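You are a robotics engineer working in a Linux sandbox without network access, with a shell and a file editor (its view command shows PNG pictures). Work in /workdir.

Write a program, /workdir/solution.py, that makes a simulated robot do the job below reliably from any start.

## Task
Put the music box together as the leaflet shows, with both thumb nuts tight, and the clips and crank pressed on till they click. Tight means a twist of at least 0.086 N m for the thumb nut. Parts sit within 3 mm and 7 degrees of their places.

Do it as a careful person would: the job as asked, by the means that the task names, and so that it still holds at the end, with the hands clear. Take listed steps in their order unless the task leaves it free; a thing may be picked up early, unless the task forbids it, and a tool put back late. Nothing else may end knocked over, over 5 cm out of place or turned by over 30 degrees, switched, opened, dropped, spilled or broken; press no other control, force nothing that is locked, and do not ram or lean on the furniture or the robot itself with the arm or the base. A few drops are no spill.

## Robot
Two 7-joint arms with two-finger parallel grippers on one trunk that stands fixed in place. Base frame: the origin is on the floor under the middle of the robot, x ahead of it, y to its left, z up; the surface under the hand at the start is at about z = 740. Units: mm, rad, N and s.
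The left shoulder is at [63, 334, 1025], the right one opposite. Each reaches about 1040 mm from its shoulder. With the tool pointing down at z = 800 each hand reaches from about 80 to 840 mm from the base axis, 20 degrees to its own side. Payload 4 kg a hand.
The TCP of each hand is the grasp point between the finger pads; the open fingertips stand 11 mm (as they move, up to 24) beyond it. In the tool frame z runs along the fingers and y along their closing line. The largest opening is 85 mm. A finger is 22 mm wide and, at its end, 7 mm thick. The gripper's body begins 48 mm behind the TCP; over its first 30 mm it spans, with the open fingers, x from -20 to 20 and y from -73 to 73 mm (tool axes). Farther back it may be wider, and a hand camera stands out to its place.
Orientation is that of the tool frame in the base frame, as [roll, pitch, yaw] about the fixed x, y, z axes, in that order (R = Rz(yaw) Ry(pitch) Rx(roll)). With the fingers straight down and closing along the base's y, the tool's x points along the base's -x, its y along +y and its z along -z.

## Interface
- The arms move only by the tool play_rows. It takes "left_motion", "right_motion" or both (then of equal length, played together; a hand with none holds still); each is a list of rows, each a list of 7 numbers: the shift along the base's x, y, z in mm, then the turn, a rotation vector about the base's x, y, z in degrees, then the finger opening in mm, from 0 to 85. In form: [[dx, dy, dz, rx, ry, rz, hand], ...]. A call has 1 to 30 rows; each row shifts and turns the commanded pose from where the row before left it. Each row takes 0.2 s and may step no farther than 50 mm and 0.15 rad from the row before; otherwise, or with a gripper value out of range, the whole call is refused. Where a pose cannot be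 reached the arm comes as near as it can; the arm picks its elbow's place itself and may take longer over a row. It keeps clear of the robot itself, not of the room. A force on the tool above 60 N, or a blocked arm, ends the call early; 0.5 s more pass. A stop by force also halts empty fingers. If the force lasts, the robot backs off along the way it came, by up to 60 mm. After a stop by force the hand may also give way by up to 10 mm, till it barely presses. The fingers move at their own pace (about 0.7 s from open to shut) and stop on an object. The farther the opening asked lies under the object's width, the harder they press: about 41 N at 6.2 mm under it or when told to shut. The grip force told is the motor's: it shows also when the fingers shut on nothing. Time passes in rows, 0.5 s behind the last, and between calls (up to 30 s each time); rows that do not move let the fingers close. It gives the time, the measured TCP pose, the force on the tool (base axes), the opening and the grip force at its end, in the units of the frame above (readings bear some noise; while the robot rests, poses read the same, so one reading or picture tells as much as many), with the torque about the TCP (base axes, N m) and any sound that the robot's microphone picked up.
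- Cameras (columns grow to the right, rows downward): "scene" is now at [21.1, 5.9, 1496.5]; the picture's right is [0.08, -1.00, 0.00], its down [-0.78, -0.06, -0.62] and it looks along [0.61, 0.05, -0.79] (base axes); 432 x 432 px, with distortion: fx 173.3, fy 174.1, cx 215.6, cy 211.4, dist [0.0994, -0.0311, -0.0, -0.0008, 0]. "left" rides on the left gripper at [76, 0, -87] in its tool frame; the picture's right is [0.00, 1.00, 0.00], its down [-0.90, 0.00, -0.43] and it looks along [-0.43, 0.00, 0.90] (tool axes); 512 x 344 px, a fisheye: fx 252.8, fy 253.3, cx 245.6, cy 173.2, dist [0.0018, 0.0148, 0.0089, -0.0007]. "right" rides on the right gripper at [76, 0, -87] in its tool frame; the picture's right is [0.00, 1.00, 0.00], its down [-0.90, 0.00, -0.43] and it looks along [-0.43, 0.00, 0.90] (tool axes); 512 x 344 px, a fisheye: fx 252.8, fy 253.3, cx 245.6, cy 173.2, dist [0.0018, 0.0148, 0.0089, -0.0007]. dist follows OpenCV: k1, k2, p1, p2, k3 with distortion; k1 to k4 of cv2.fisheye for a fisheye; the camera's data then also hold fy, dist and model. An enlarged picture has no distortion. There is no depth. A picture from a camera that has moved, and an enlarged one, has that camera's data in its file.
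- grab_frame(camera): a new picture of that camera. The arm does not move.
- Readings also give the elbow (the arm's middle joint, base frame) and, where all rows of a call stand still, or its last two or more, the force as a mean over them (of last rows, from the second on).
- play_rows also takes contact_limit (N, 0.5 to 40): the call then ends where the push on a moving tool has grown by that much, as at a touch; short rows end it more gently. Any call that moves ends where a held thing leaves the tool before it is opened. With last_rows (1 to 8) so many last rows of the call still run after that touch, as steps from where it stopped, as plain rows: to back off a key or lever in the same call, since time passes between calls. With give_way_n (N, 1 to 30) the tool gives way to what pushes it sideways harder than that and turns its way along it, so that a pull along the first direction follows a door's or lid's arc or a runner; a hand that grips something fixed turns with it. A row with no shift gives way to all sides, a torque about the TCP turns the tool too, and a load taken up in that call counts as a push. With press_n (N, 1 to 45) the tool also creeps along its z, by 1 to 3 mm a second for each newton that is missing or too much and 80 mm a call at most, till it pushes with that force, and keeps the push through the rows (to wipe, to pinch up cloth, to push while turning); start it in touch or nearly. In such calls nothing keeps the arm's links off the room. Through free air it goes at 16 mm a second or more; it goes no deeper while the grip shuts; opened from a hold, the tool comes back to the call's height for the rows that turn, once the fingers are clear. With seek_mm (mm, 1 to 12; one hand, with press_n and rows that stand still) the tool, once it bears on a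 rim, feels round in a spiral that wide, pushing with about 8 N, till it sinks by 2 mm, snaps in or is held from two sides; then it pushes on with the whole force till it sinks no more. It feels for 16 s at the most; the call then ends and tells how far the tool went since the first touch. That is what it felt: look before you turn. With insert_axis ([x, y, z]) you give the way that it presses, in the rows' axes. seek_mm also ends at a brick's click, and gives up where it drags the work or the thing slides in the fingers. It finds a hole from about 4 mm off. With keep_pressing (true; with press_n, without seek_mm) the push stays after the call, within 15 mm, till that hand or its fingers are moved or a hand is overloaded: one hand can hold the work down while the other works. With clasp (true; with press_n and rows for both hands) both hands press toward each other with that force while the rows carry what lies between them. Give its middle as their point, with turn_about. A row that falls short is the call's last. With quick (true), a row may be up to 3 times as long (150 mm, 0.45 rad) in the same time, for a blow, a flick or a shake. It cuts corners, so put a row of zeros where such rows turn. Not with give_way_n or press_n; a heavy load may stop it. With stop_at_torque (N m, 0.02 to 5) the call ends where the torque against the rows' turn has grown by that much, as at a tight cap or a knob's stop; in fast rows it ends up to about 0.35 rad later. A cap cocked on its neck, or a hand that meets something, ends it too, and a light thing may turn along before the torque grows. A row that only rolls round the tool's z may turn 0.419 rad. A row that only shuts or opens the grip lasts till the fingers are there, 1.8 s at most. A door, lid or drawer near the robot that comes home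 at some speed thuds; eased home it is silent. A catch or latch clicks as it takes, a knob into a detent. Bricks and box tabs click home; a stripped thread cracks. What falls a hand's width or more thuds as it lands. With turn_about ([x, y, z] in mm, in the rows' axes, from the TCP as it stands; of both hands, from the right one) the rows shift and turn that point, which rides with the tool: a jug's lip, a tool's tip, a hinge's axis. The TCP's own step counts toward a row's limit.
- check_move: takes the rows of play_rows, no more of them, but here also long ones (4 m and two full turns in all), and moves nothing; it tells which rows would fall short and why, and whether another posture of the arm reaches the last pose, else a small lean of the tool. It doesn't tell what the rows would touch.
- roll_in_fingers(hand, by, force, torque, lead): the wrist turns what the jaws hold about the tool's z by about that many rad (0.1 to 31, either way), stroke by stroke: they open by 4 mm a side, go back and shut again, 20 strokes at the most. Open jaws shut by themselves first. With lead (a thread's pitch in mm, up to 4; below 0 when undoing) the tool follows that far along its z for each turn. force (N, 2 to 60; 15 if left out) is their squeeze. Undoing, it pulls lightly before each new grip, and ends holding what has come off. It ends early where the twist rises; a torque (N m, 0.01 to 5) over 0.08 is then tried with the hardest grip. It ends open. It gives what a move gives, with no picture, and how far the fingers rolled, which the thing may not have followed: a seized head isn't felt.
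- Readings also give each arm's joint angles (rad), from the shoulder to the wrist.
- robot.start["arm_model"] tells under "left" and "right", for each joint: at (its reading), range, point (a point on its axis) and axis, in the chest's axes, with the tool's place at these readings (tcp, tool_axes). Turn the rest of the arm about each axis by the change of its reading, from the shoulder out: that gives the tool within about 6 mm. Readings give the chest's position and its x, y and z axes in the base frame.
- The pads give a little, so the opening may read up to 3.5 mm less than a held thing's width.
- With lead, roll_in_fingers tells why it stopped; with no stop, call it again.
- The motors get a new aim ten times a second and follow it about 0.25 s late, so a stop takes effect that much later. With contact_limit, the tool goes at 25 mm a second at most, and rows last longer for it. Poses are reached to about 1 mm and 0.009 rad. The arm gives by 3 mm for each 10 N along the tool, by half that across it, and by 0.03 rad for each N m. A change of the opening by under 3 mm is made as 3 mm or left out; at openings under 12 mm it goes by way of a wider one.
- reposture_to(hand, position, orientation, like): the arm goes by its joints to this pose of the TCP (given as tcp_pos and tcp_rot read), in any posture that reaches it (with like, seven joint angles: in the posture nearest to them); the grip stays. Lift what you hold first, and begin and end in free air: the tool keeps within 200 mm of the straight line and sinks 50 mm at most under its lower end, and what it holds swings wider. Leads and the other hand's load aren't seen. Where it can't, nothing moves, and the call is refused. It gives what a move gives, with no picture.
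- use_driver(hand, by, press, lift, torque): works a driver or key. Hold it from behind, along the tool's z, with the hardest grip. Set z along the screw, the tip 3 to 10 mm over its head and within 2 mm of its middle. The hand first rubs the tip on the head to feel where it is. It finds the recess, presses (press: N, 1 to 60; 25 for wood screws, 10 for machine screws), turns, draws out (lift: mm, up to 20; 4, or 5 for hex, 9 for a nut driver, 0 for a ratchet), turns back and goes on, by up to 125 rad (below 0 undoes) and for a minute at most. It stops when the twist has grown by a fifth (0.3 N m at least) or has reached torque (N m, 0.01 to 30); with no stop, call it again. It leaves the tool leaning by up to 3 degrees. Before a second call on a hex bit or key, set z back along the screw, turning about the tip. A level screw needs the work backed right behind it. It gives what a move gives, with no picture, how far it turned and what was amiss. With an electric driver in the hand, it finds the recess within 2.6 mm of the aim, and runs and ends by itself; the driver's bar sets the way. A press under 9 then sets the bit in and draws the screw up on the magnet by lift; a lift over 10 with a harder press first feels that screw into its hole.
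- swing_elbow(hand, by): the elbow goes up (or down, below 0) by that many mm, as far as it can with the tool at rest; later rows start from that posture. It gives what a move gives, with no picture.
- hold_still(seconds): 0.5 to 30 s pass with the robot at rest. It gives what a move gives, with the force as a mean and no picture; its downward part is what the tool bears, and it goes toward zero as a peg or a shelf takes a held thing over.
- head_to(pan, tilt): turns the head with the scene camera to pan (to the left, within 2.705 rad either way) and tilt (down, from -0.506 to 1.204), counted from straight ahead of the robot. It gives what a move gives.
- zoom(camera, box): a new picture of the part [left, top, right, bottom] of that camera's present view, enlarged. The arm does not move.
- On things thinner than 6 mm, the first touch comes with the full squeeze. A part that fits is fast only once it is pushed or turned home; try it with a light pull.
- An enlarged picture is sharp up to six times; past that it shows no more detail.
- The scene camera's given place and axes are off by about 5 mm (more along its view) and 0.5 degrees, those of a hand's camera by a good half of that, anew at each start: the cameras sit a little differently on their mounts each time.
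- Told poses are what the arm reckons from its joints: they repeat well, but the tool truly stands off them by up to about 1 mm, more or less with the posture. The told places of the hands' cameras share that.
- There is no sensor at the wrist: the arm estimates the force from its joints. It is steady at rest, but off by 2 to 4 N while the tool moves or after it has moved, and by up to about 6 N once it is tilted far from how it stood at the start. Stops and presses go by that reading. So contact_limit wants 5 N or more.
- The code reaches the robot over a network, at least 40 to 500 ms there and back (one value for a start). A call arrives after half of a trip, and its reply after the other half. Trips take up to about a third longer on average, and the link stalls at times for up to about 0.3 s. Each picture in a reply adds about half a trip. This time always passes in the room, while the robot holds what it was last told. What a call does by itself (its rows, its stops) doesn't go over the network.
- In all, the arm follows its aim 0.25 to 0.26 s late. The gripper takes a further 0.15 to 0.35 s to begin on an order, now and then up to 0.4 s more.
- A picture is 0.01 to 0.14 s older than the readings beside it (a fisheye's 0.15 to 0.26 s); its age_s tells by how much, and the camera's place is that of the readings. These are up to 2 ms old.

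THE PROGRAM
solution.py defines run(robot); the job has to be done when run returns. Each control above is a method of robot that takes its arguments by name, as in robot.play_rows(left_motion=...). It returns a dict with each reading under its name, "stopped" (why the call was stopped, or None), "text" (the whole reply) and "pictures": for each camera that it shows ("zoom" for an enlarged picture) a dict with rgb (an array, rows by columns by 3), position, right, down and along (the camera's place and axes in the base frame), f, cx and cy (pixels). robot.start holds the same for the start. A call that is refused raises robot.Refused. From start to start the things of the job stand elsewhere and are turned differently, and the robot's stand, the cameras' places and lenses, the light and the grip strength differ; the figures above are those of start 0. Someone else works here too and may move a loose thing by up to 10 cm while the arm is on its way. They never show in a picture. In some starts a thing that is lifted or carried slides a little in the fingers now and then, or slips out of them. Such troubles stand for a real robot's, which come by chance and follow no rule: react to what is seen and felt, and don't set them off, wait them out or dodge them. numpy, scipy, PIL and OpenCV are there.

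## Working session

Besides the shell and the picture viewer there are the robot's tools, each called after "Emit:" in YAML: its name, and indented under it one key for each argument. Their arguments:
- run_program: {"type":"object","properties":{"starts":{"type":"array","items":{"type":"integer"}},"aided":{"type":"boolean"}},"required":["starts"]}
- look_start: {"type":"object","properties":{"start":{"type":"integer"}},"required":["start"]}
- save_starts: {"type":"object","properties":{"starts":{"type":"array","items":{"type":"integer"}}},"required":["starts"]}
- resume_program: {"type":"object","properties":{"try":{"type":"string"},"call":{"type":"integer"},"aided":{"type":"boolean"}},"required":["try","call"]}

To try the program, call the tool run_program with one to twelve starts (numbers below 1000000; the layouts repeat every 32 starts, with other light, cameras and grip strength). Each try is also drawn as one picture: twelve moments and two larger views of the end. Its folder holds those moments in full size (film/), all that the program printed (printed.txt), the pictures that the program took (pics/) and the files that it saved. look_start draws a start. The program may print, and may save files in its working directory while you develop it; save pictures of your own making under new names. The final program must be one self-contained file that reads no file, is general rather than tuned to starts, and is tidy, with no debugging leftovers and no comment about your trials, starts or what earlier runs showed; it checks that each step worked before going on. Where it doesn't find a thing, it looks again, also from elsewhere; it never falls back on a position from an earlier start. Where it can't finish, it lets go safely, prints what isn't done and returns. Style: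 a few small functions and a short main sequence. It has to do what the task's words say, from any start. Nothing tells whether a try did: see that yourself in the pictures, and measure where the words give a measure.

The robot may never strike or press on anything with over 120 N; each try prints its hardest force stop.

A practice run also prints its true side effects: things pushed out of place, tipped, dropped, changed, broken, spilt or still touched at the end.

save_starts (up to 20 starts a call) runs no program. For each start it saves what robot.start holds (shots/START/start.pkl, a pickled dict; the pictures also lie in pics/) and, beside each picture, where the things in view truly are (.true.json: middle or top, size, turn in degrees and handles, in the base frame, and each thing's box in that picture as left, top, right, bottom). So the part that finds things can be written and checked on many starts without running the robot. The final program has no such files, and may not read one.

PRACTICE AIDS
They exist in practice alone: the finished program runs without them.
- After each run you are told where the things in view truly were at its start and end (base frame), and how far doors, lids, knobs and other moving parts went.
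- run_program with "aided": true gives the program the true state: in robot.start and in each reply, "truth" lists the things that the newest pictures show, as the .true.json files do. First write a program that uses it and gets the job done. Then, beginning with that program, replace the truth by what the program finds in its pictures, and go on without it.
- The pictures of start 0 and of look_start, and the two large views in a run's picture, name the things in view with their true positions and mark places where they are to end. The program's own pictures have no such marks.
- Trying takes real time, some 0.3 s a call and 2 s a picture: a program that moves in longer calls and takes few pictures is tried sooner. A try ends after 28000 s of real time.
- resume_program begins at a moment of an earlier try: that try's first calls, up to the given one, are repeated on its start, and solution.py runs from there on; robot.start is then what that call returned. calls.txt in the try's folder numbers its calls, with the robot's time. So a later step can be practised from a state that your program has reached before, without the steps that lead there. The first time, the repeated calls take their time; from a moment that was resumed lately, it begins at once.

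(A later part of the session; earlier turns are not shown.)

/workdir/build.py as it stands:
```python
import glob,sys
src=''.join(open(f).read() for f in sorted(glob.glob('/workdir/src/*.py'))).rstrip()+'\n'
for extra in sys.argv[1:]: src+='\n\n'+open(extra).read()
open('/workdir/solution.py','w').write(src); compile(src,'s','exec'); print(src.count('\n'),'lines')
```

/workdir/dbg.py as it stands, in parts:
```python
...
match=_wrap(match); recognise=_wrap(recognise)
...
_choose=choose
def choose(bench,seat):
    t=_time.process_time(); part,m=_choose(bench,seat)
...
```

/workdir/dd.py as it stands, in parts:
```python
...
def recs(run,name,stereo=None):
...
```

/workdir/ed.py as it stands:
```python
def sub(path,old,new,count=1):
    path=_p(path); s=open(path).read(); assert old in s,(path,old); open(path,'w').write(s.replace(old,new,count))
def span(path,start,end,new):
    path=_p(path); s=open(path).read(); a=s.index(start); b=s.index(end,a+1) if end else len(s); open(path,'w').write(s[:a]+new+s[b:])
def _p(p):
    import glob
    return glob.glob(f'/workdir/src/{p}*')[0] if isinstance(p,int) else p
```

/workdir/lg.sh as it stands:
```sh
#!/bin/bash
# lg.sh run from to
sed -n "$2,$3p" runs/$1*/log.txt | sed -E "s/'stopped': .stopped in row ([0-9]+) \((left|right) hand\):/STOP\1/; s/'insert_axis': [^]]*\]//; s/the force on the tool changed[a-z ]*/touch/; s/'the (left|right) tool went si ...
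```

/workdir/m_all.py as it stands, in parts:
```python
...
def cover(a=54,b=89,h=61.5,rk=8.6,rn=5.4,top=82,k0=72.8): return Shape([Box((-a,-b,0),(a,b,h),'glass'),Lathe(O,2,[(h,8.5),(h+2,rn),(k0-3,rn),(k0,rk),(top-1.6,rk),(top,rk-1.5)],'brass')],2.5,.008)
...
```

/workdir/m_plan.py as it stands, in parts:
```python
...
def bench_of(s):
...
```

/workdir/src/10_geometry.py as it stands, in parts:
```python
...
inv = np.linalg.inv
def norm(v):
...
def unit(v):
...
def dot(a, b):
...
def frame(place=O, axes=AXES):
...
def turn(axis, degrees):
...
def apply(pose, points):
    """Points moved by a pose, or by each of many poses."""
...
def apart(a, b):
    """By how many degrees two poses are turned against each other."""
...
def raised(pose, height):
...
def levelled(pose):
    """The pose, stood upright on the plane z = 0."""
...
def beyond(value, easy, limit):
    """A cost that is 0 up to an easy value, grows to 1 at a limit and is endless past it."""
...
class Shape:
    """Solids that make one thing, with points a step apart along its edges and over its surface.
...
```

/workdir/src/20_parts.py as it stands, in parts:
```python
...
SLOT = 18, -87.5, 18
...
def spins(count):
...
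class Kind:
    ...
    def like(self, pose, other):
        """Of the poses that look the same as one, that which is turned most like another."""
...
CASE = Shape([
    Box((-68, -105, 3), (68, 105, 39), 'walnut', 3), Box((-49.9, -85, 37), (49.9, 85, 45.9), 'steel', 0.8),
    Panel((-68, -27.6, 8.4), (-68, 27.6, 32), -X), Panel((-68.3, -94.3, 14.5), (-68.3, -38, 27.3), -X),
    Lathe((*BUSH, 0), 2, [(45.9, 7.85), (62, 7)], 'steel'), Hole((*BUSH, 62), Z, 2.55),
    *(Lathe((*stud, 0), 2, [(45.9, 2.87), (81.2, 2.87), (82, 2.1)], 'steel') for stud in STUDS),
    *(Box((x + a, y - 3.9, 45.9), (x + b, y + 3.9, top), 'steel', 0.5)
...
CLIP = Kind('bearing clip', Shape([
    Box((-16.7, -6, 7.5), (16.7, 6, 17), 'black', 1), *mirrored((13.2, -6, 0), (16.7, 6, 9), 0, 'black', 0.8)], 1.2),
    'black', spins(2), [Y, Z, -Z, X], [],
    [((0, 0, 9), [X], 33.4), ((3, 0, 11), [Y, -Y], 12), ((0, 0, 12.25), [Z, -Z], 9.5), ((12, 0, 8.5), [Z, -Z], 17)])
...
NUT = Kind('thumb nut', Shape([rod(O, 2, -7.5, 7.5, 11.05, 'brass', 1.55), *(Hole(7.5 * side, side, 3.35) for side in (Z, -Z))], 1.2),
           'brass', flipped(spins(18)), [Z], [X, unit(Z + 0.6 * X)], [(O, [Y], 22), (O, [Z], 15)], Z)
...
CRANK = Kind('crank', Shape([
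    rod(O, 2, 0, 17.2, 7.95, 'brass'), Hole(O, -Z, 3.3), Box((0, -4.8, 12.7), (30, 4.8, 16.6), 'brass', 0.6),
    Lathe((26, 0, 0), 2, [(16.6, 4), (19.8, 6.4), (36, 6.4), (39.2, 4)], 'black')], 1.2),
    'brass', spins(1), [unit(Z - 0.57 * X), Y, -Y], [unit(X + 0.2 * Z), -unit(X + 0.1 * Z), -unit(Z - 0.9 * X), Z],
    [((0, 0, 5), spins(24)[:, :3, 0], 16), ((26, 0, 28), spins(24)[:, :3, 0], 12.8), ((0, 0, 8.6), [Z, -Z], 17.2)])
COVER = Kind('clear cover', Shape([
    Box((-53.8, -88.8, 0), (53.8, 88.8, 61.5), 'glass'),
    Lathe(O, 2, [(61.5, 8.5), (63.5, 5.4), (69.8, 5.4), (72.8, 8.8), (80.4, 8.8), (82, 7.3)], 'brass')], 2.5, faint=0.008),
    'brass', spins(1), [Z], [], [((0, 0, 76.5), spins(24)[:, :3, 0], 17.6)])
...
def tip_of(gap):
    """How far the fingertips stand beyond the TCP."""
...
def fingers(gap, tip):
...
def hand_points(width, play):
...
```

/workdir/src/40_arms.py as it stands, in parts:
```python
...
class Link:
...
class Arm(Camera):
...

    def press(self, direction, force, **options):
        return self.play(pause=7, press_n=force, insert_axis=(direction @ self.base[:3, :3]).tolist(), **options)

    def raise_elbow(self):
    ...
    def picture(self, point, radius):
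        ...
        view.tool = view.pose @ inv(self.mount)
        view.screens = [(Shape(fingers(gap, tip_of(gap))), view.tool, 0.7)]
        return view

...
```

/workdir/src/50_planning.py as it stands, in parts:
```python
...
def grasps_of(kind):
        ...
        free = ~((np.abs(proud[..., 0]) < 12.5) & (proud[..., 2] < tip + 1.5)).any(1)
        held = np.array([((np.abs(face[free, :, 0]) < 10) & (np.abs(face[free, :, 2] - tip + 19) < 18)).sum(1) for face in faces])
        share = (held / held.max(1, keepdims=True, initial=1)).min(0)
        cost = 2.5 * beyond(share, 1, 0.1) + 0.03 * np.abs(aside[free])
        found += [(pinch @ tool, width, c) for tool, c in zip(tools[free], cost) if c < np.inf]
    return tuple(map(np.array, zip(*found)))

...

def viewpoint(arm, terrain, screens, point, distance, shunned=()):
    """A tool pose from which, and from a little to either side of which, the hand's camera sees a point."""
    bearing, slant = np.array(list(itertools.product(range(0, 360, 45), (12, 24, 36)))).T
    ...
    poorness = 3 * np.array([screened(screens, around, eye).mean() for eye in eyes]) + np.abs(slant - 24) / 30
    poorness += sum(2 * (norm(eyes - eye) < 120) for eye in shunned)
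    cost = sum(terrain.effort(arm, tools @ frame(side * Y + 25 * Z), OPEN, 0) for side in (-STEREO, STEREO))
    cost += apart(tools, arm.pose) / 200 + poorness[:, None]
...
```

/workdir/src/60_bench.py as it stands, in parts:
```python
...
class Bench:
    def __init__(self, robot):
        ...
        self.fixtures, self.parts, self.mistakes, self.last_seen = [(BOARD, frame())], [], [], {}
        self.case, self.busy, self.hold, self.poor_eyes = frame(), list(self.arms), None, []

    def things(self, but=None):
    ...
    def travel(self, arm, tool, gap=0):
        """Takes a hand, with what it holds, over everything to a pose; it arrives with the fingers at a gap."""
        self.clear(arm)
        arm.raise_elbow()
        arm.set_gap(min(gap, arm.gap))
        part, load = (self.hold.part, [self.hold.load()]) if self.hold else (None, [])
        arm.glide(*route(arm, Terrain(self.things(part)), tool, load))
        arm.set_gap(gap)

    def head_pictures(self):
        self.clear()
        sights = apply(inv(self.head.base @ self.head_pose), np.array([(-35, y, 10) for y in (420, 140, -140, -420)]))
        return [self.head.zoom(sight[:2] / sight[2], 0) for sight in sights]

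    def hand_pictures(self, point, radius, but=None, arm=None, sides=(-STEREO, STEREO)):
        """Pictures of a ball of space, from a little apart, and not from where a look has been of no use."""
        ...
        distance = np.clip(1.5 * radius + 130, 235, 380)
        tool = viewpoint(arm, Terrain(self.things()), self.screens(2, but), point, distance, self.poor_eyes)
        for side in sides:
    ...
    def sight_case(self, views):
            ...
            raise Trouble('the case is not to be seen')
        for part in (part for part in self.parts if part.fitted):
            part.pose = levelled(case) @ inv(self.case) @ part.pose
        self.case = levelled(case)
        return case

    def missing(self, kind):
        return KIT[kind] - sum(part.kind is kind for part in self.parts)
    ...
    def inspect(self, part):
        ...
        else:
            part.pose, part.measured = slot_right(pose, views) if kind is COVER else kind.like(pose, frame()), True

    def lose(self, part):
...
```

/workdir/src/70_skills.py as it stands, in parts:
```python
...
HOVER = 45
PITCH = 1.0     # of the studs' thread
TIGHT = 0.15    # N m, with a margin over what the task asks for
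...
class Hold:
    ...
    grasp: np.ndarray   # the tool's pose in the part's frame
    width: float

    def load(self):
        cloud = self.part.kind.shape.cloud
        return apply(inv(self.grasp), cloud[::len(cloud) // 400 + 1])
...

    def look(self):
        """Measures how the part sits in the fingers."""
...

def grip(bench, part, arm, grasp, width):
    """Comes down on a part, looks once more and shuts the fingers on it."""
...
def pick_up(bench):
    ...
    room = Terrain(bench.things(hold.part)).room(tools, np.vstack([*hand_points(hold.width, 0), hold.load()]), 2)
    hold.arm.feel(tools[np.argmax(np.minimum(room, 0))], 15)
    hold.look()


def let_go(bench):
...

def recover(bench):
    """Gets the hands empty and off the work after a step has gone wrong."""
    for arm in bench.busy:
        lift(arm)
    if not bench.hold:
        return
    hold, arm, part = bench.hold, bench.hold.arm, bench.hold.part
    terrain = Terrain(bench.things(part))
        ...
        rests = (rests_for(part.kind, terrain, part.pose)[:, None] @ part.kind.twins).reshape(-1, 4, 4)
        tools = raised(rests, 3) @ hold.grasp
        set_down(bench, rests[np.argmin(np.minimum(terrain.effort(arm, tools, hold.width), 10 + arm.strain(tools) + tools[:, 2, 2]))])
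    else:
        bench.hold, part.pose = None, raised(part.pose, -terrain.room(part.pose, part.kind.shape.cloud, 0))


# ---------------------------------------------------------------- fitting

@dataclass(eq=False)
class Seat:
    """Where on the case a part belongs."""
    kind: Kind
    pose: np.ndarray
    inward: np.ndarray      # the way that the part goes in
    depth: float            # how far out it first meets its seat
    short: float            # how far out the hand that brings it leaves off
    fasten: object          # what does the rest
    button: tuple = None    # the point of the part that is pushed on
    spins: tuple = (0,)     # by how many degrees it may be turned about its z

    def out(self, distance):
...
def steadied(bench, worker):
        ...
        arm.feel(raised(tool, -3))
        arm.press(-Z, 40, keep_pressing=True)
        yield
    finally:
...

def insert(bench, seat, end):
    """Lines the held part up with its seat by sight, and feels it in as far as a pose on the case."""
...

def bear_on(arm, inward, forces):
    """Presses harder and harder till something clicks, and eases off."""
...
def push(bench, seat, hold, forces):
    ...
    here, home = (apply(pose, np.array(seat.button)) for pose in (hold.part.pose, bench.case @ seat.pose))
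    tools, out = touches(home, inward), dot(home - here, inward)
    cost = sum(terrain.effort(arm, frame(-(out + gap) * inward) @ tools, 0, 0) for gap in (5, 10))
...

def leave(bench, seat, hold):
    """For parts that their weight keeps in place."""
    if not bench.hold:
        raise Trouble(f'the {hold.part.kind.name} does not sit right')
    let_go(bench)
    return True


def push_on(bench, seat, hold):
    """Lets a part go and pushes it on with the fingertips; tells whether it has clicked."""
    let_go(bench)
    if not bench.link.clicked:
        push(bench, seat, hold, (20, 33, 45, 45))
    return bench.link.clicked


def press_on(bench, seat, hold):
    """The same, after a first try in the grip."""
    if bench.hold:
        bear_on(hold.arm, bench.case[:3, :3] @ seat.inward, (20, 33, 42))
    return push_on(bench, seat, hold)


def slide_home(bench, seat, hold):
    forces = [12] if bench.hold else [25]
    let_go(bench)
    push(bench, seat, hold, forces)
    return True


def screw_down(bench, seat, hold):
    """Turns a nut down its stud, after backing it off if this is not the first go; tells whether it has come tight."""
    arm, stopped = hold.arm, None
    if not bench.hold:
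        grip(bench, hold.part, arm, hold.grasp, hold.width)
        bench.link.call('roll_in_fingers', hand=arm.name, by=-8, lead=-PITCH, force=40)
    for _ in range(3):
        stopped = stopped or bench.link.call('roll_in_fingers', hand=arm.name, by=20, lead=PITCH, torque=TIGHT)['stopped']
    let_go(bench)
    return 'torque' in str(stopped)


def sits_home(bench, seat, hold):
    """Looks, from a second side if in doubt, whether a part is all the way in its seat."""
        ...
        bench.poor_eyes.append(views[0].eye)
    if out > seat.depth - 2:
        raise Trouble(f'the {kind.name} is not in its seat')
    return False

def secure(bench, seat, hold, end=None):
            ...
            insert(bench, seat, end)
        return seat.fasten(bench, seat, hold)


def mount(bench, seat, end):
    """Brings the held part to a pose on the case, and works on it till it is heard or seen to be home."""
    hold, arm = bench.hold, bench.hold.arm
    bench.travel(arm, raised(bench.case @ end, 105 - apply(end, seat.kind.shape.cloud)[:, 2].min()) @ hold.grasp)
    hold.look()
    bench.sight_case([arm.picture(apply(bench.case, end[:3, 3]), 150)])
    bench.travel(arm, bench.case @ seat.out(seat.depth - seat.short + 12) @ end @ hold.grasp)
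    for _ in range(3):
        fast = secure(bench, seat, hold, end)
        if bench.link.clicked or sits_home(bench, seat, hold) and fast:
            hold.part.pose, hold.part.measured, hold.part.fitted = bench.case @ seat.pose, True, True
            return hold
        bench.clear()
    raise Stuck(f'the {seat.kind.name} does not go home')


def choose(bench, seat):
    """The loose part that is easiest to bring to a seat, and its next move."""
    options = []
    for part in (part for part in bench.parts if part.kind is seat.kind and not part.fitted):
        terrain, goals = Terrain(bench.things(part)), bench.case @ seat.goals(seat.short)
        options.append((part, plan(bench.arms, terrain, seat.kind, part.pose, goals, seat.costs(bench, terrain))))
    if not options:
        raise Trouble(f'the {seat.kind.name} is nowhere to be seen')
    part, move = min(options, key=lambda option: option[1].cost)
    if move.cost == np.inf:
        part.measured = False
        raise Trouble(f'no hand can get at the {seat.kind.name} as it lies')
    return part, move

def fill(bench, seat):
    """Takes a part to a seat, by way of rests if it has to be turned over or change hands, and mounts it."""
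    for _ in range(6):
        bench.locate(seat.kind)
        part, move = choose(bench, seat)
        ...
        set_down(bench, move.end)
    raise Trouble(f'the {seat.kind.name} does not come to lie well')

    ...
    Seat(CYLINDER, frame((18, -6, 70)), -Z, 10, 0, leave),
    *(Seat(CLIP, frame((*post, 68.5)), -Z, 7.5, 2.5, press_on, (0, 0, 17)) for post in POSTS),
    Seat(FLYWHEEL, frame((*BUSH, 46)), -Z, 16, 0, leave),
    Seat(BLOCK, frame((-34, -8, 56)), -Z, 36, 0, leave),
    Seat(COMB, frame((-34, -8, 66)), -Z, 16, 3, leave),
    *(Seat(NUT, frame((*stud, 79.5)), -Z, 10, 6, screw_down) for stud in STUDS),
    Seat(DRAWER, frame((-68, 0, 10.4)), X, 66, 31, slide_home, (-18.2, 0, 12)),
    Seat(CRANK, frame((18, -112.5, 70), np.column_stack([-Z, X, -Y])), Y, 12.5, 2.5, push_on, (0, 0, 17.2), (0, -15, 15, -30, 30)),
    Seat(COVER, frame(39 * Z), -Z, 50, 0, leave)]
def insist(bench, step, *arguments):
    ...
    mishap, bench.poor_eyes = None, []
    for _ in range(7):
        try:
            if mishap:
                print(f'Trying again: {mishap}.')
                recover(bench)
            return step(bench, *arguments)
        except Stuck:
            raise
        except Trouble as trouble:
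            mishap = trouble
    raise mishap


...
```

```bash
cd /workdir
for r in 014_start0 014_start10 014_start14 015_start2 015_start4; do n=$(grep -n "held thing" runs/$r/log.txt | head -1 | cut -d: -f1); echo "## $r"; ./lg.sh $r $((n-4)) $((n+4)) 110 | grep -v -E "TROUBLE|match"; done; grep -h -A1 "TRUTH pin cyl" runs/015_start[01]/log.txt | grep "g3[01]" | head -3 | cut -c1-110
```

```text
## 014_start0
 TRUTH flywheel [-196. -133. 50.] {'yaw': -6.0, 'tilt': 1}
193 l n14 d[ 0.01 0.02 30. ] -> [-195.68 -133.84 77.63] F[-2.8 -1. 0.6] g22.0/41 {cl: 15} 
 TRUTH flywheel [-85. 15. 19.] {'yaw': -75.0, 'tilt': 159}
195 l n12 d[152.51 215.64 74.34] -> [-68.8 19.46 134.03] F[-2.9 -1.1 0.5] g0.0/32 {STOP8 the held thing left t
 TRUTH flywheel [-81. 15. 19.] {'yaw': -79.0, 'tilt': 159}
196 l n14 d[-0.06 -0.12 30. ] -> [-68.72 19.15 164.03] F[-1.7 -0.2 0.6] g0.0/33 {cl: 15} 
197 l n7 d[ 21.58 23.72 102.36] -> [-45.81 41.1 266.63] F[-2.3 -0.2 0. ] g0.0/33 
## 014_start10
 TRUTH flywheel [-155. -27. 49.] {'yaw': -54.0, 'tilt': 0}
180 r n15 d[-0.04 -0.01 30. ] -> [-153.14 -30.72 78.68] F[ 0.9 -0.1 -2.6] g22.1/42 {cl: 15} 
 TRUTH flywheel [-81. 56. 19.] {'yaw': 44.0, 'tilt': 159}
182 r n17 d[116.38 108.56 73.88] -> [-85.29 26.87 120.18] F[-0.5 0.3 -1.1] g0.0/34 {STOP9 the held thing left 
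183 r n14 d[-0.15 0.13 30. ] -> [-85.08 27.05 150.28] F[ 0.2 -1.2 -2.8] g0.0/34 {cl: 15} 
184 r n14 d[-87.44 16.64 110.66] -> [-171.16 47.2 261.58] F[ 1.4 0.1 -1.5] g0.0/34 
185 r n3 -> [-171.16 47.3 261.48] F[ 1.5 0.2 -1.6] g85.1/0 
## 014_start14
 TRUTH bearing clip [104. 404. 36.] {'yaw': 149.0, 'tilt': 90}
140 l n14 d[ 0.15 -0.03 30. ] -> [103.3 396.39 58.67] F[-1.2 0.2 -1.6] g33.6/39 {cl: 15} 
 TRUTH bearing clip [104. 392. 6.] {'yaw': -20.0, 'tilt': 90}
142 l n14 d[ -97.25 -321.01 63.93] -> [ 86.05 328.87 87.97] F[ 1.5 -0.4 0.3] g0.0/25 {STOP4 the held thing lef
143 l n14 d[-1.48 0.25 29.96] -> [ 84.56 328.62 118.07] F[-1. -1. -2.1] g0.0/25 {cl: 15} 
144 l n9 d[-109.27 27.64 136.61] -> [-25.61 352.55 254.47] F[ 0.6 -1.9 -1.8] g0.0/25 
145 l n3 -> [-25.51 352.55 254.27] F[ 0.6 -1.8 -1.8] g85.1/0 
## 015_start2
 TRUTH thumb nut [-125. 141. 36.] {'yaw': 5.0, 'tilt': 1}
282 l n14 d[ 0.01 0.23 30. ] -> [-124. 141.83 56.37] F[ 0.1 -1. 0.1] g21.4/40 {cl: 15} 
 TRUTH thumb nut [-140. 101. 8.] {'yaw': 38.0, 'tilt': 90}
284 l n13 d[ 83.79 -177.85 75.1 ] -> [-152.74 42.34 99.07] F[ 0.1 -0.4 0.6] g0.0/32 {STOP6 the held thing left
285 l n14 d[-0. -0.11 30. ] -> [-152.63 41.94 129.17] F[0.7 0.6 0.3] g0.0/32 {cl: 15} 
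286 l n5 d[ 8.43 33.61 21.73] -> [-146.36 76.39 151.27] F[-0.4 -0.8 0.9] g0.0/32 
287 l n3 -> [-146.26 76.39 151.27] F[-0.3 -0.8 0.7] g85.0/0 
## 015_start4
 TRUTH flywheel [ -92. -160. 49.] {'yaw': 150.0, 'tilt': 0}
237 r n15 d[-0.08 -0.15 30. ] -> [ -92.43 -161.7 76.81] F[ 0.3 -1.8 -1. ] g22.0/43 {cl: 15} 
 TRUTH flywheel [-95. -94. 9.] {'yaw': -48.0, 'tilt': 73}
239 r n23 d[ 64.4 230.79 75.11] -> [-130.93 -60.84 110.51] F[ 0.1 -1.2 0.6] g0.0/35 {STOP10 the held thing lef
 TRUTH flywheel [ -90. -100. 11.] {'yaw': -69.0, 'tilt': 90}
240 r n15 d[-0.12 0.16 30. ] -> [-130.23 -60.75 140.41] F[ 0.2 -2.7 -0.1] g0.0/35 {cl: 15} 
241 r n5 d[-22.2 45.5 16.12] -> [-153.25 -15.75 156.71] F[-2. -2.4 0.4] g0.0/35 
77 l play n14 d[-0.05 -0.   30.  ] -> [ 54.42 343.52  61.89] F[-0.6  0.7  0.2] g31.5/41 dj0.46 {'contact_limit
79 l play n14 d[  -9.12 -337.14   69.75] -> [ 18.04   8.67 131.69] F[-0.9 -0.7 -0.7] g31.5/41 dj0.43  
82 l play n4 d[ -0.56  -1.2  -30.95] -> [ 17.84   7.48 101.29] F[-0.3 -0.8  0.2] g31.2/41 dj0.42  
```

```bash
cd /workdir && cp -r src /tmp/src_015 && python3 - <<'E'
from ed import *
# --- arms
sub(40,'''    def press(self, direction, force, **options):
        return self.play(pause=7, press_n=force, insert_axis=(direction @ self.base[:3, :3]).tolist(), **options)
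''','''    def press(self, direction, force, wipe=None, **options):
        """Pushes with a force, standing still or wiping sideways by some way."""
        way, pause = ([], 7) if wipe is None else ([frame(wipe) @ self.pose], 2)
        self.play(*way, pace=0.6, pause=pause, press_n=force, insert_axis=(direction @ self.base[:3, :3]).tolist(), **options)
''')
sub(40,"view.screens = [(Shape(fingers(gap, tip_of(gap))), view.tool, 0.7)]","view.screens = [(Shape(fingers(gap, tip_of(gap)) + BODY[:1]), view.tool, 0.7)]")
# --- grasps: prefer deep ones
span(50,"        held = np.array([((np.abs(face","        found +=",'''        depths = [np.where(np.abs(face[free, :, 0]) < 10, tip - face[free, :, 2], 0) for face in faces]
        held = np.array([(np.abs(depth - 19) < 18).sum(1) for depth in depths])
        share = (held / held.max(1, keepdims=True, initial=1)).min(0)
        cost = 2.2 * beyond(share, 1, 0.1) + 1.5 * beyond(depths[0].max(1), 17, 0) + 0.03 * np.abs(aside[free])
''')
sub(50,'''def viewpoint(arm, terrain, screens, point, distance, shunned=()):
    """A tool pose from which, and from a little to either side of which, the hand's camera sees a point."""''',
'''def viewpoint(arm, terrain, screens, point, distance, shunned=(), facing=O):
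    """A tool pose from which, and from a little to either side of which, the hand's camera sees a point or a face."""''')
sub(50,"    poorness += sum(2 * (norm(eyes - eye) < 120) for eye in shunned)\n",
"""    squarely = unit(eyes - point) @ facing
    poorness += sum(2 * (norm(eyes - eye) < 120) for eye in shunned) - 2 * squarely - 8 * np.abs(squarely)
""")
# --- bench
sub(60,"        self.case, self.busy, self.hold, self.poor_eyes = frame(), list(self.arms), None, []\n",
"""        self.case, self.busy, self.poor_eyes = frame(), list(self.arms), []
        self.hold = None        # what a hand holds
        self.offered = None     # what has been brought to its seat, and may be in it
""")
span(60,"        self.clear(arm)\n        arm.raise_elbow()","    def head_pictures",'''        self.clear(arm)
        part, load = (self.hold.part, [self.hold.load()]) if self.hold else (None, [])
        terrain = Terrain(self.things(part))
        rise = 20 - terrain.room(arm.pose, hand_points(0, 0)[0], 20)
        if gap < arm.gap and rise > 0:
            arm.glide(backed(arm.pose, rise), pace=10)
        arm.raise_elbow()
        arm.set_gap(min(gap, arm.gap))
        arm.glide(*route(arm, terrain, tool, load))
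        arm.set_gap(gap)

''')
sub(60,"def hand_pictures(self, point, radius, but=None, arm=None, sides=(-STEREO, STEREO)):","def hand_pictures(self, point, radius, but=None, arm=None, sides=(-STEREO, STEREO), facing=O):")
sub(60,"point, distance, self.poor_eyes)","point, distance, self.poor_eyes, facing)")
sub(60,"slot_right(pose, views) if kind is COVER else kind.like(pose, frame()), True\n",'''self.slot_right(part, pose) if kind is COVER else kind.like(pose, frame()), True

    def slot_right(self, cover, pose):
        """A pose of the cover, turned half round if the other end shows the slot more clearly."""
        def clarity(pose):
            return slot_clarity(pose, *self.hand_pictures(apply(pose, np.array(SLOT)), 45, cover, sides=[0], facing=-pose[:3, 1]))

        cover.pose = pose
        return max(pose @ spins(2), key=clarity)
''')
sub(60,"    def missing(self",'''    def find_case(self):
        """Looks at the case afresh, since a mishap may have pushed it far."""
        views = self.hand_pictures(apply(self.case, 45 * Z), 190)
        with suppress(Trouble):
            return self.sight_case(views)
        case, score = best(spot(CASE, 'walnut', [Z], views[0], TABLE + 2 * Z))
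        if score > 0.4:
            self.move_case(min(case @ spins(2), key=lambda case: apart(case, self.case)))
        return self.sight_case(views)

    def move_case(self, case):
        for part in (part for part in self.parts if part.fitted):
            part.pose = levelled(case) @ inv(self.case) @ part.pose
        self.case = levelled(case)

    def missing(self''')
sub(60,'''        for part in (part for part in self.parts if part.fitted):
            part.pose = levelled(case) @ inv(self.case) @ part.pose
        self.case = levelled(case)
        return case
''','''        self.move_case(case)
        return case
''')
# --- skills
sub(70,"    width: float\n\n    def load","    width: float\n    fast: bool = False  # whether the part needs no more than to sit in its seat\n\n    def load")
span(70,"    def look(self):","def grip(",'''
def look(bench):
    """Measures how the held part sits in the fingers."""
    hold, kind = bench.hold, bench.hold.part.kind
    if not hold.holds():
        raise Trouble(f'the {kind.name} is not in the fingers')
    expected = hold.part.pose
    views = behind([hold.arm.picture(hold.part.middle, kind.shape.radius + 4)], bench.screens(1, hold.part))
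    pose, score = fit(kind.shape, expected, views, (1.5, 1.5, 1, 0.7, 0.5, 0.4, 0.4), (3, 3, 3, 1, 1, 1))
    for turned, shifted in ((8, 3), (25, 6)):
        pose, score = best([(pose, score + 0.04), match(kind.shape, expected, views, [turned] * 3 + [shifted] * 3, fine=0.4)])
        if score > 0.66:
            break
    if score < 0.52:
        raise Trouble(f'the {kind.name} sits badly in the fingers')
    hold.grasp = inv(kind.like(pose, expected)) @ views[0].tool


''')
sub(70,"    hold.arm.feel(tools[np.argmax(np.minimum(room, 0))], 15)\n    hold.look()","    hold.arm.feel(tools[np.argmax(np.minimum(room, 0))], 15)\n    look(bench)")
sub(70,"        hold.look()\n    hold.arm.glide(raised(rest, 20) @ hold.grasp)\n","        look(bench)\n        hold.arm.glide(raised(rest, 20) @ hold.grasp)\n")
sub(70,"        tools = raised(rests, 3) @ hold.grasp\n","        tools, bench.offered = raised(rests, 3) @ hold.grasp, None\n")
sub(70,'''    spins: tuple = (0,)     # by how many degrees it may be turned about its z
''','''    wipe: tuple = None      # the step by which it feels to and fro for its way in, if it is not to feel all round
    aside: tuple = (0, 0, 0)    # how far to either side a second and a third try are aimed
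    spins: tuple = (0,)     # by how many degrees it may be turned about its z
''')
sub(70,"        arm.press(-Z, 40, keep_pressing=True)\n","""        arm.press(-Z, 40)
        arm.press(-Z, 40, GIVE * (arm.base[:3, :3] @ arm.read('force')) * (1, 1, 0), keep_pressing=True)
""")
sub(70,"PITCH = 1.0 ","GIVE = 0.15     # how far the arm gives for each newton\nPITCH = 1.0 ")
span(70,"def insert(bench","def bear_on",'''def line_up(bench, seat, end):
    """Brings the held part by sight to 3 mm before its seat, on its way to a pose on the case."""
    hold, arm = bench.hold, bench.hold.arm
    for _ in range(2):
        look(bench)
        case = bench.sight_case([arm.picture(apply(bench.case, end[:3, 3]), 110)])
        start = case @ seat.out(seat.depth - seat.short + 3) @ end @ hold.grasp
        if norm((start - arm.pose)[:3, 3]) > 20:
            bench.travel(arm, seat.out(9) @ start)
        arm.glide(start, pace=8)
    if seat.unfit(hold.grasp) == np.inf:
        raise Trouble(f'the {seat.kind.name} has slid in the fingers')


def feel_in(bench, seat):
    """Feels the lined-up part into its seat, or draws it back again; tells whether it is in."""
    hold, arm, axes = bench.hold, bench.hold.arm, bench.case[:3, :3]
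    start, inward, way = arm.pose, axes @ seat.inward, seat.depth - seat.short + 3

    def gone():
        return dot((arm.pose - start)[:3, 3], inward)

    arm.play(frame((way + 1) * inward) @ start, pace=2, pause=2, contact_limit=7)
    for steps in (0, -1, -1, -1, 4, 1, 1) if np.any(seat.wipe) else ():
        if gone() < min(way - 2.2, 12) and hold.holds():
            arm.press(inward, 9, steps * (axes @ seat.wipe))
    for force in (10, 14):
        if gone() < way - 2.2 and hold.holds() and seat.wipe is None:
            arm.press(inward, force, seek_mm=2.5)
        elif 12 < gone() < way - 2.2:
            arm.feel(frame((way - gone()) * inward) @ arm.pose, force)
    inside = hold.holds() and gone() > way - 2.2 and norm(np.cross((arm.pose - start)[:3, 3], inward)) < 5.5
    if not inside or gone() > way + 2:
        arm.glide(frame(((way if inside else -4) - gone()) * inward) @ arm.pose, pace=4)
    return inside


def insert(bench, seat, end):
    for side in (0, 1, -1):
        line_up(bench, seat, frame(side * np.array(seat.aside)) @ end)
        if feel_in(bench, seat):
            return
    raise Trouble(f'the {seat.kind.name} does not go in')


''')
sub(70,"tools, out = touches(home, inward), dot(home - here, inward)","tools, out = touches(home, inward), max(dot(home - here, inward), 2.5)")
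span(70,"def leave(bench","def sits_home",'''def leave(bench, seat, hold):
    """For parts that their weight keeps in place."""
    if not bench.hold:
        bench.offered = None
        raise Trouble(f'the {seat.kind.name} does not sit right')
    let_go(bench)


def push_on(bench, seat, hold):
    """Lets a part go and pushes it on with the fingertips till it clicks."""
    let_go(bench)
    if not bench.link.clicked:
        push(bench, seat, hold, (20, 33, 45, 45))


def press_on(bench, seat, hold):
    """The same, after a first try in the grip, with less force than would make the fingers slide."""
    if bench.hold:
        bear_on(hold.arm, bench.case[:3, :3] @ seat.inward, (16, 24))
    push_on(bench, seat, hold)


def slide_home(bench, seat, hold):
    forces = [12] if bench.hold else [25]
    let_go(bench)
    push(bench, seat, hold, forces)


def screw_down(bench, seat, hold):
    """Turns a nut down its stud till it is tight, after backing it off if this is not the first go."""
    arm, stopped = hold.arm, None
    if not bench.hold:
        grip(bench, hold.part, arm, hold.grasp, hold.width)
        bench.link.call('roll_in_fingers', hand=arm.name, by=-8, lead=-PITCH, force=40)
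    for _ in range(3):
        stopped = stopped or bench.link.call('roll_in_fingers', hand=arm.name, by=20, lead=PITCH, torque=TIGHT)['stopped']
    hold.fast = 'torque' in str(stopped)
    let_go(bench)


''')
sub(70,"    if out > seat.depth - 2:\n","    if out > seat.depth - 2:\n        bench.offered = None\n")
sub(70,"        return seat.fasten(bench, seat, hold)","        seat.fasten(bench, seat, hold)")
span(70,"def mount(bench","def choose",'''def mount(bench, seat, end):
    """Brings the held part to a pose on the case, and fastens it."""
    hold, arm = bench.hold, bench.hold.arm
    bench.travel(arm, raised(bench.case @ end, 105 - apply(end, seat.kind.shape.cloud)[:, 2].min()) @ hold.grasp)
    bench.offered, bench.link.clicked, hold.fast = hold, False, seat.kind not in (CLIP, CRANK, NUT)
    look(bench)
    bench.sight_case([arm.picture(apply(bench.case, end[:3, 3]), 150)])
    bench.travel(arm, bench.case @ seat.out(seat.depth - seat.short + 12) @ end @ hold.grasp)
    secure(bench, seat, hold, end)


def finish(bench, seat):
    """Works on the part in a seat till it is heard or seen to be home."""
    hold = bench.offered
    for tries in itertools.count():
        home = bench.link.clicked or sits_home(bench, seat, hold)
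        if tries == 2 or bench.link.clicked or home and hold.fast:
            break
        bench.clear()
        secure(bench, seat, hold)
    if not home:
        raise Stuck(f'the {seat.kind.name} does not go home')
    if not bench.link.clicked and not hold.fast:
        print(f'The {seat.kind.name} looks home, but has given no sign that it is fast.')
    bench.offered, hold.part.pose, hold.part.measured, hold.part.fitted = None, bench.case @ seat.pose, True, True
    return hold


''')
span(70,"    for _ in range(6):\n        bench.locate","    raise Trouble(f'the {seat.kind.name} does not come",'''    for _ in range(7):
        if bench.offered:
            return finish(bench, seat)
        bench.locate(seat.kind)
        part, move = choose(bench, seat)
        grip(bench, part, move.arm, move.grasp, move.width)
        pick_up(bench)
        if move.last:
            mount(bench, seat, inv(bench.case) @ move.end)
        else:
            set_down(bench, move.end)
''')
sub(70,"press_on, (0, 0, 17)) for","press_on, (0, 0, 17), (0.7, 0, 0)) for")
sub(70,"-Z, 16, 3, leave),","-Z, 16, 7, leave),")
sub(70,"slide_home, (-18.2, 0, 12)),","slide_home, (-18.2, 0, 12), (0, 1.2, 0), (0, 0, 1.3)),")
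sub(70,"push_on, (0, 0, 17.2), (0, -15, 15, -30, 30)),","push_on, (0, 0, 17.2), (0, 0, 0), (1.3, 0, 0),\n         (0, -15, 15, -30, 30)),")
sub(70,"    for _ in range(7):\n        try:","    for _ in range(10):\n        try:")
sub(70,'''    for arm in bench.busy:
        lift(arm)
    if not bench.hold:
        return
    hold, arm, part''','''    hold, arm, part''')
sub(70,'''def recover(bench):
    """Gets the hands empty and off the work after a step has gone wrong."""
''','''def unload(bench):
    """Sets the held part down on a free place, or takes note that it has fallen."""
''')
sub(70,'''part.kind.shape.cloud, 0))

''','''part.kind.shape.cloud, 0))


def recover(bench):
    """Gets the hands empty and off the work after a step has gone wrong."""
    for arm in bench.busy:
        lift(arm)
    if bench.hold:
        unload(bench)
    if any(part.measured for part in bench.parts):
        bench.find_case()

''')
E
python3 build.py dbg.py && cat m_plan.py && time python3 m_plan.py 2>&1 | cut -c1-220 | tail -14
```

```text
1795 lines
from dd import *
import sys,time
S=pickle.load(open('data/scenes.pkl','rb'))
class R:
    def __init__(s,n): s.start=pickle.load(open(f'shots/{n}/start.pkl','rb'))
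def bench_of(s):
    b=Bench(R(s))
    for a in b.arms: a.base=S[s]['K']
    b.fixtures.append((LEAFLET,S[s]['leaf'])); b.parts=[Part(KINDS[n],p.copy(),True) for n,p in S[s]['parts']]; return b
if __name__=='__main__':
  for s in map(int,sys.argv[1:]) if sys.argv[1:] else STARTS:
    b=bench_of(s); out=[]; t=time.time()
    for seat in SEATS:
        o=seat.kind.name.split()[-1][:3]
        for i in range(4):
            try: part,m=choose(b,seat)
            except Trouble as e:
                part=[p for p in b.parts if p.kind is seat.kind and not p.fitted][0]; o+=f' FAIL{part.middle.round()}up{part.pose[2,:3].round(1)}'; break
            o+=f' {m.arm.name[0]}{m.cost:.1f}({between(-(part.pose@m.grasp)[:3,2],Z):.0f},{between(-(m.end@m.grasp)[:3,2],Z):.0f})'; part.pose=m.end
            if m.last: break
        part.pose=seat.pose; part.fitted=True; out.append(o)
    print(s,f'{time.time()-t:.0f}s','|'.join(out),flush=True)
Still running in the background as job /tmp/bash_jobs.1000/5da12f966948 (pid 5435).
```

```bash
cd /workdir && cat /tmp/bash_jobs.1000/5da12f966948/stdout | sed -E 's/\([0-9]+,[0-9]+\)//g'
```

```text
1795 lines
from dd import *
import sys,time
S=pickle.load(open('data/scenes.pkl','rb'))
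class R:
    def __init__(s,n): s.start=pickle.load(open(f'shots/{n}/start.pkl','rb'))
def bench_of(s):
    b=Bench(R(s))
    for a in b.arms: a.base=S[s]['K']
    b.fixtures.append((LEAFLET,S[s]['leaf'])); b.parts=[Part(KINDS[n],p.copy(),True) for n,p in S[s]['parts']]; return b
if __name__=='__main__':
  for s in map(int,sys.argv[1:]) if sys.argv[1:] else STARTS:
    b=bench_of(s); out=[]; t=time.time()
    for seat in SEATS:
        o=seat.kind.name.split()[-1][:3]
        for i in range(4):
            try: part,m=choose(b,seat)
            except Trouble as e:
                part=[p for p in b.parts if p.kind is seat.kind and not p.fitted][0]; o+=f' FAIL{part.middle.round()}up{part.pose[2,:3].round(1)}'; break
            o+=f' {m.arm.name[0]}{m.cost:.1f}({between(-(part.pose@m.grasp)[:3,2],Z):.0f},{between(-(m.end@m.grasp)[:3,2],Z):.0f})'; part.pose=m.end
            if m.last: break
        part.pose=seat.pose; part.fitted=True; out.append(o)
    print(s,f'{time.time()-t:.0f}s','|'.join(out),flush=True)
1 80s cyl l0.8|cli r4.0|cli r5.0 r2.7|fly r0.0|blo l0.8|com r0.4|nut r0.4|nut l2.0|dra r1.9|cra r1.2|cov r0.0
2 18s cyl l2.1|cli l1.7|cli l3.2|fly l0.1|blo l0.8|com l0.7|nut l0.6|nut l1.2|dra r1.0|cra r0.8|cov r0.5
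3 54s cyl l3.1|cli r4.3|cli r4.4|fly l0.1|blo l0.8|com l0.9|nut l2.0|nut l3.3 r1.4|dra r1.1|cra r0.5|cov r1.0
7 105s cyl l0.6|cli l6.2 l2.6|cli l8.6 r2.7|fly r0.0|blo r0.4|com l0.4|nut l0.6|nut l1.1|dra r1.0|cra r2.0|cov r0.0
8 160s cyl l2.4|cli r3.0|cli l6.6 r2.9|fly r0.1|blo r0.5|com r0.6|nut l2.8 r1.0|nut l2.9 r0.5|dra r0.9|cra r0.8|cov r0.5
9 55s cyl l0.6|cli l2.4|cli l4.1|fly r0.1|blo l0.7|com l0.4|nut l0.3|nut l0.3|dra r1.1|cra r0.5|cov r0.1
10 74s cyl l0.8|cli l2.6|cli r8.7 l2.6|fly r0.1|blo r0.3|com r0.4|nut r0.3|nut l2.7 r0.3|dra r0.9|cra r0.5|cov r0.4
12 95s cyl l0.6|cli l2.8|cli l11.1 l9.2 r4.4 l0.6|fly l0.1|blo l0.3|com l0.3|nut l0.3|nut l0.3|dra r1.1|cra r0.9|cov r0.3
14 89s cyl l0.8|cli l2.7|cli l4.9 r2.6|fly r0.1|blo r0.7|com r0.5|nut l0.8|nut l2.7 r0.3|dra r1.4|cra r7.4 r0.5|cov r0.2
16 105s cyl l0.6|cli l2.3|cli l2.7|fly l0.0|blo l0.7|com l0.3|nut l0.3|nut l2.1|dra r0.9|cra r9.5 l6.3 r0.8|cov r0.1
18 70s cyl l0.6|cli l2.3|cli l5.0 r2.7|fly r0.1|blo r1.3|com l0.4|nut l0.3|nut l0.3|dra r0.9|cra r0.9|cov r0.0
```

```bash
cd /workdir && cat > t.py <<'E'
from m_plan import *
rng=np.random.default_rng(1); n=0
for run in ('015_start0','015_start5','015_start7','015_start10'):
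    ds=[d for d in recs(run+'/../'+run,'case') if len(d['views'])==3][:-1][-3:] if 0 else [d for d in recs(run,'case') if len(d['views'])==3][3:6]
    for d in ds:
        b=bench_of(1); true=levelled(d['pose']); views=d['views'][2:]
        for v in views: v.screens=v.screens[:1]
        b.hand_pictures=lambda *a,**k: views
        out=[]
        for size in (12,35,80):
            a=rng.uniform(0,6.3); b.case=frame((size*np.cos(a),size*np.sin(a),0))@true@turn(Z,rng.normal()*size/6)
            b.parts=[Part(s.kind,b.case@s.pose,True,True) for s in SEATS[:6]]
            try: b.find_case(); out.append(f'{norm((b.case-true)[:3,3]):.1f}/{apart(b.case,true):.1f}')
            except Trouble: out.append('lost')
        print(d['id'],round(d['score'],2),out,flush=True)
E
time python3 t.py
```

```text
0d76 0.86 ['0.0/0.0', '0.2/0.0', '0.1/0.0']
0d86 0.81 ['0.3/0.1', '0.2/0.0', '0.3/0.1']
0d96 0.9 ['0.1/0.0', '0.2/0.0', '0.2/0.0']
5d72 0.77 ['1.0/0.4', '0.6/0.1', '0.9/0.4']
5d82 0.87 ['0.5/0.0', '0.9/0.0', '0.8/0.0']
5d92 0.82 ['0.3/0.0', '0.3/0.0', '0.2/0.0']
7d86 0.86 ['0.1/0.0', '0.1/0.0', '0.1/0.0']
7d96 0.81 ['0.2/0.1', '0.1/0.1', '0.3/0.1']
7d106 0.89 ['0.2/0.1', '0.2/0.1', '0.1/0.1']
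10d79 0.83 ['0.2/0.0', '0.2/0.1', 'lost']
10d89 0.83 ['0.2/0.0', '0.3/0.0', '0.1/0.0']
10d103 0.94 ['0.6/0.0', '0.5/0.0', '0.7/0.0']
real	0m28.316s
user	0m27.938s
sys	0m0.388s
```

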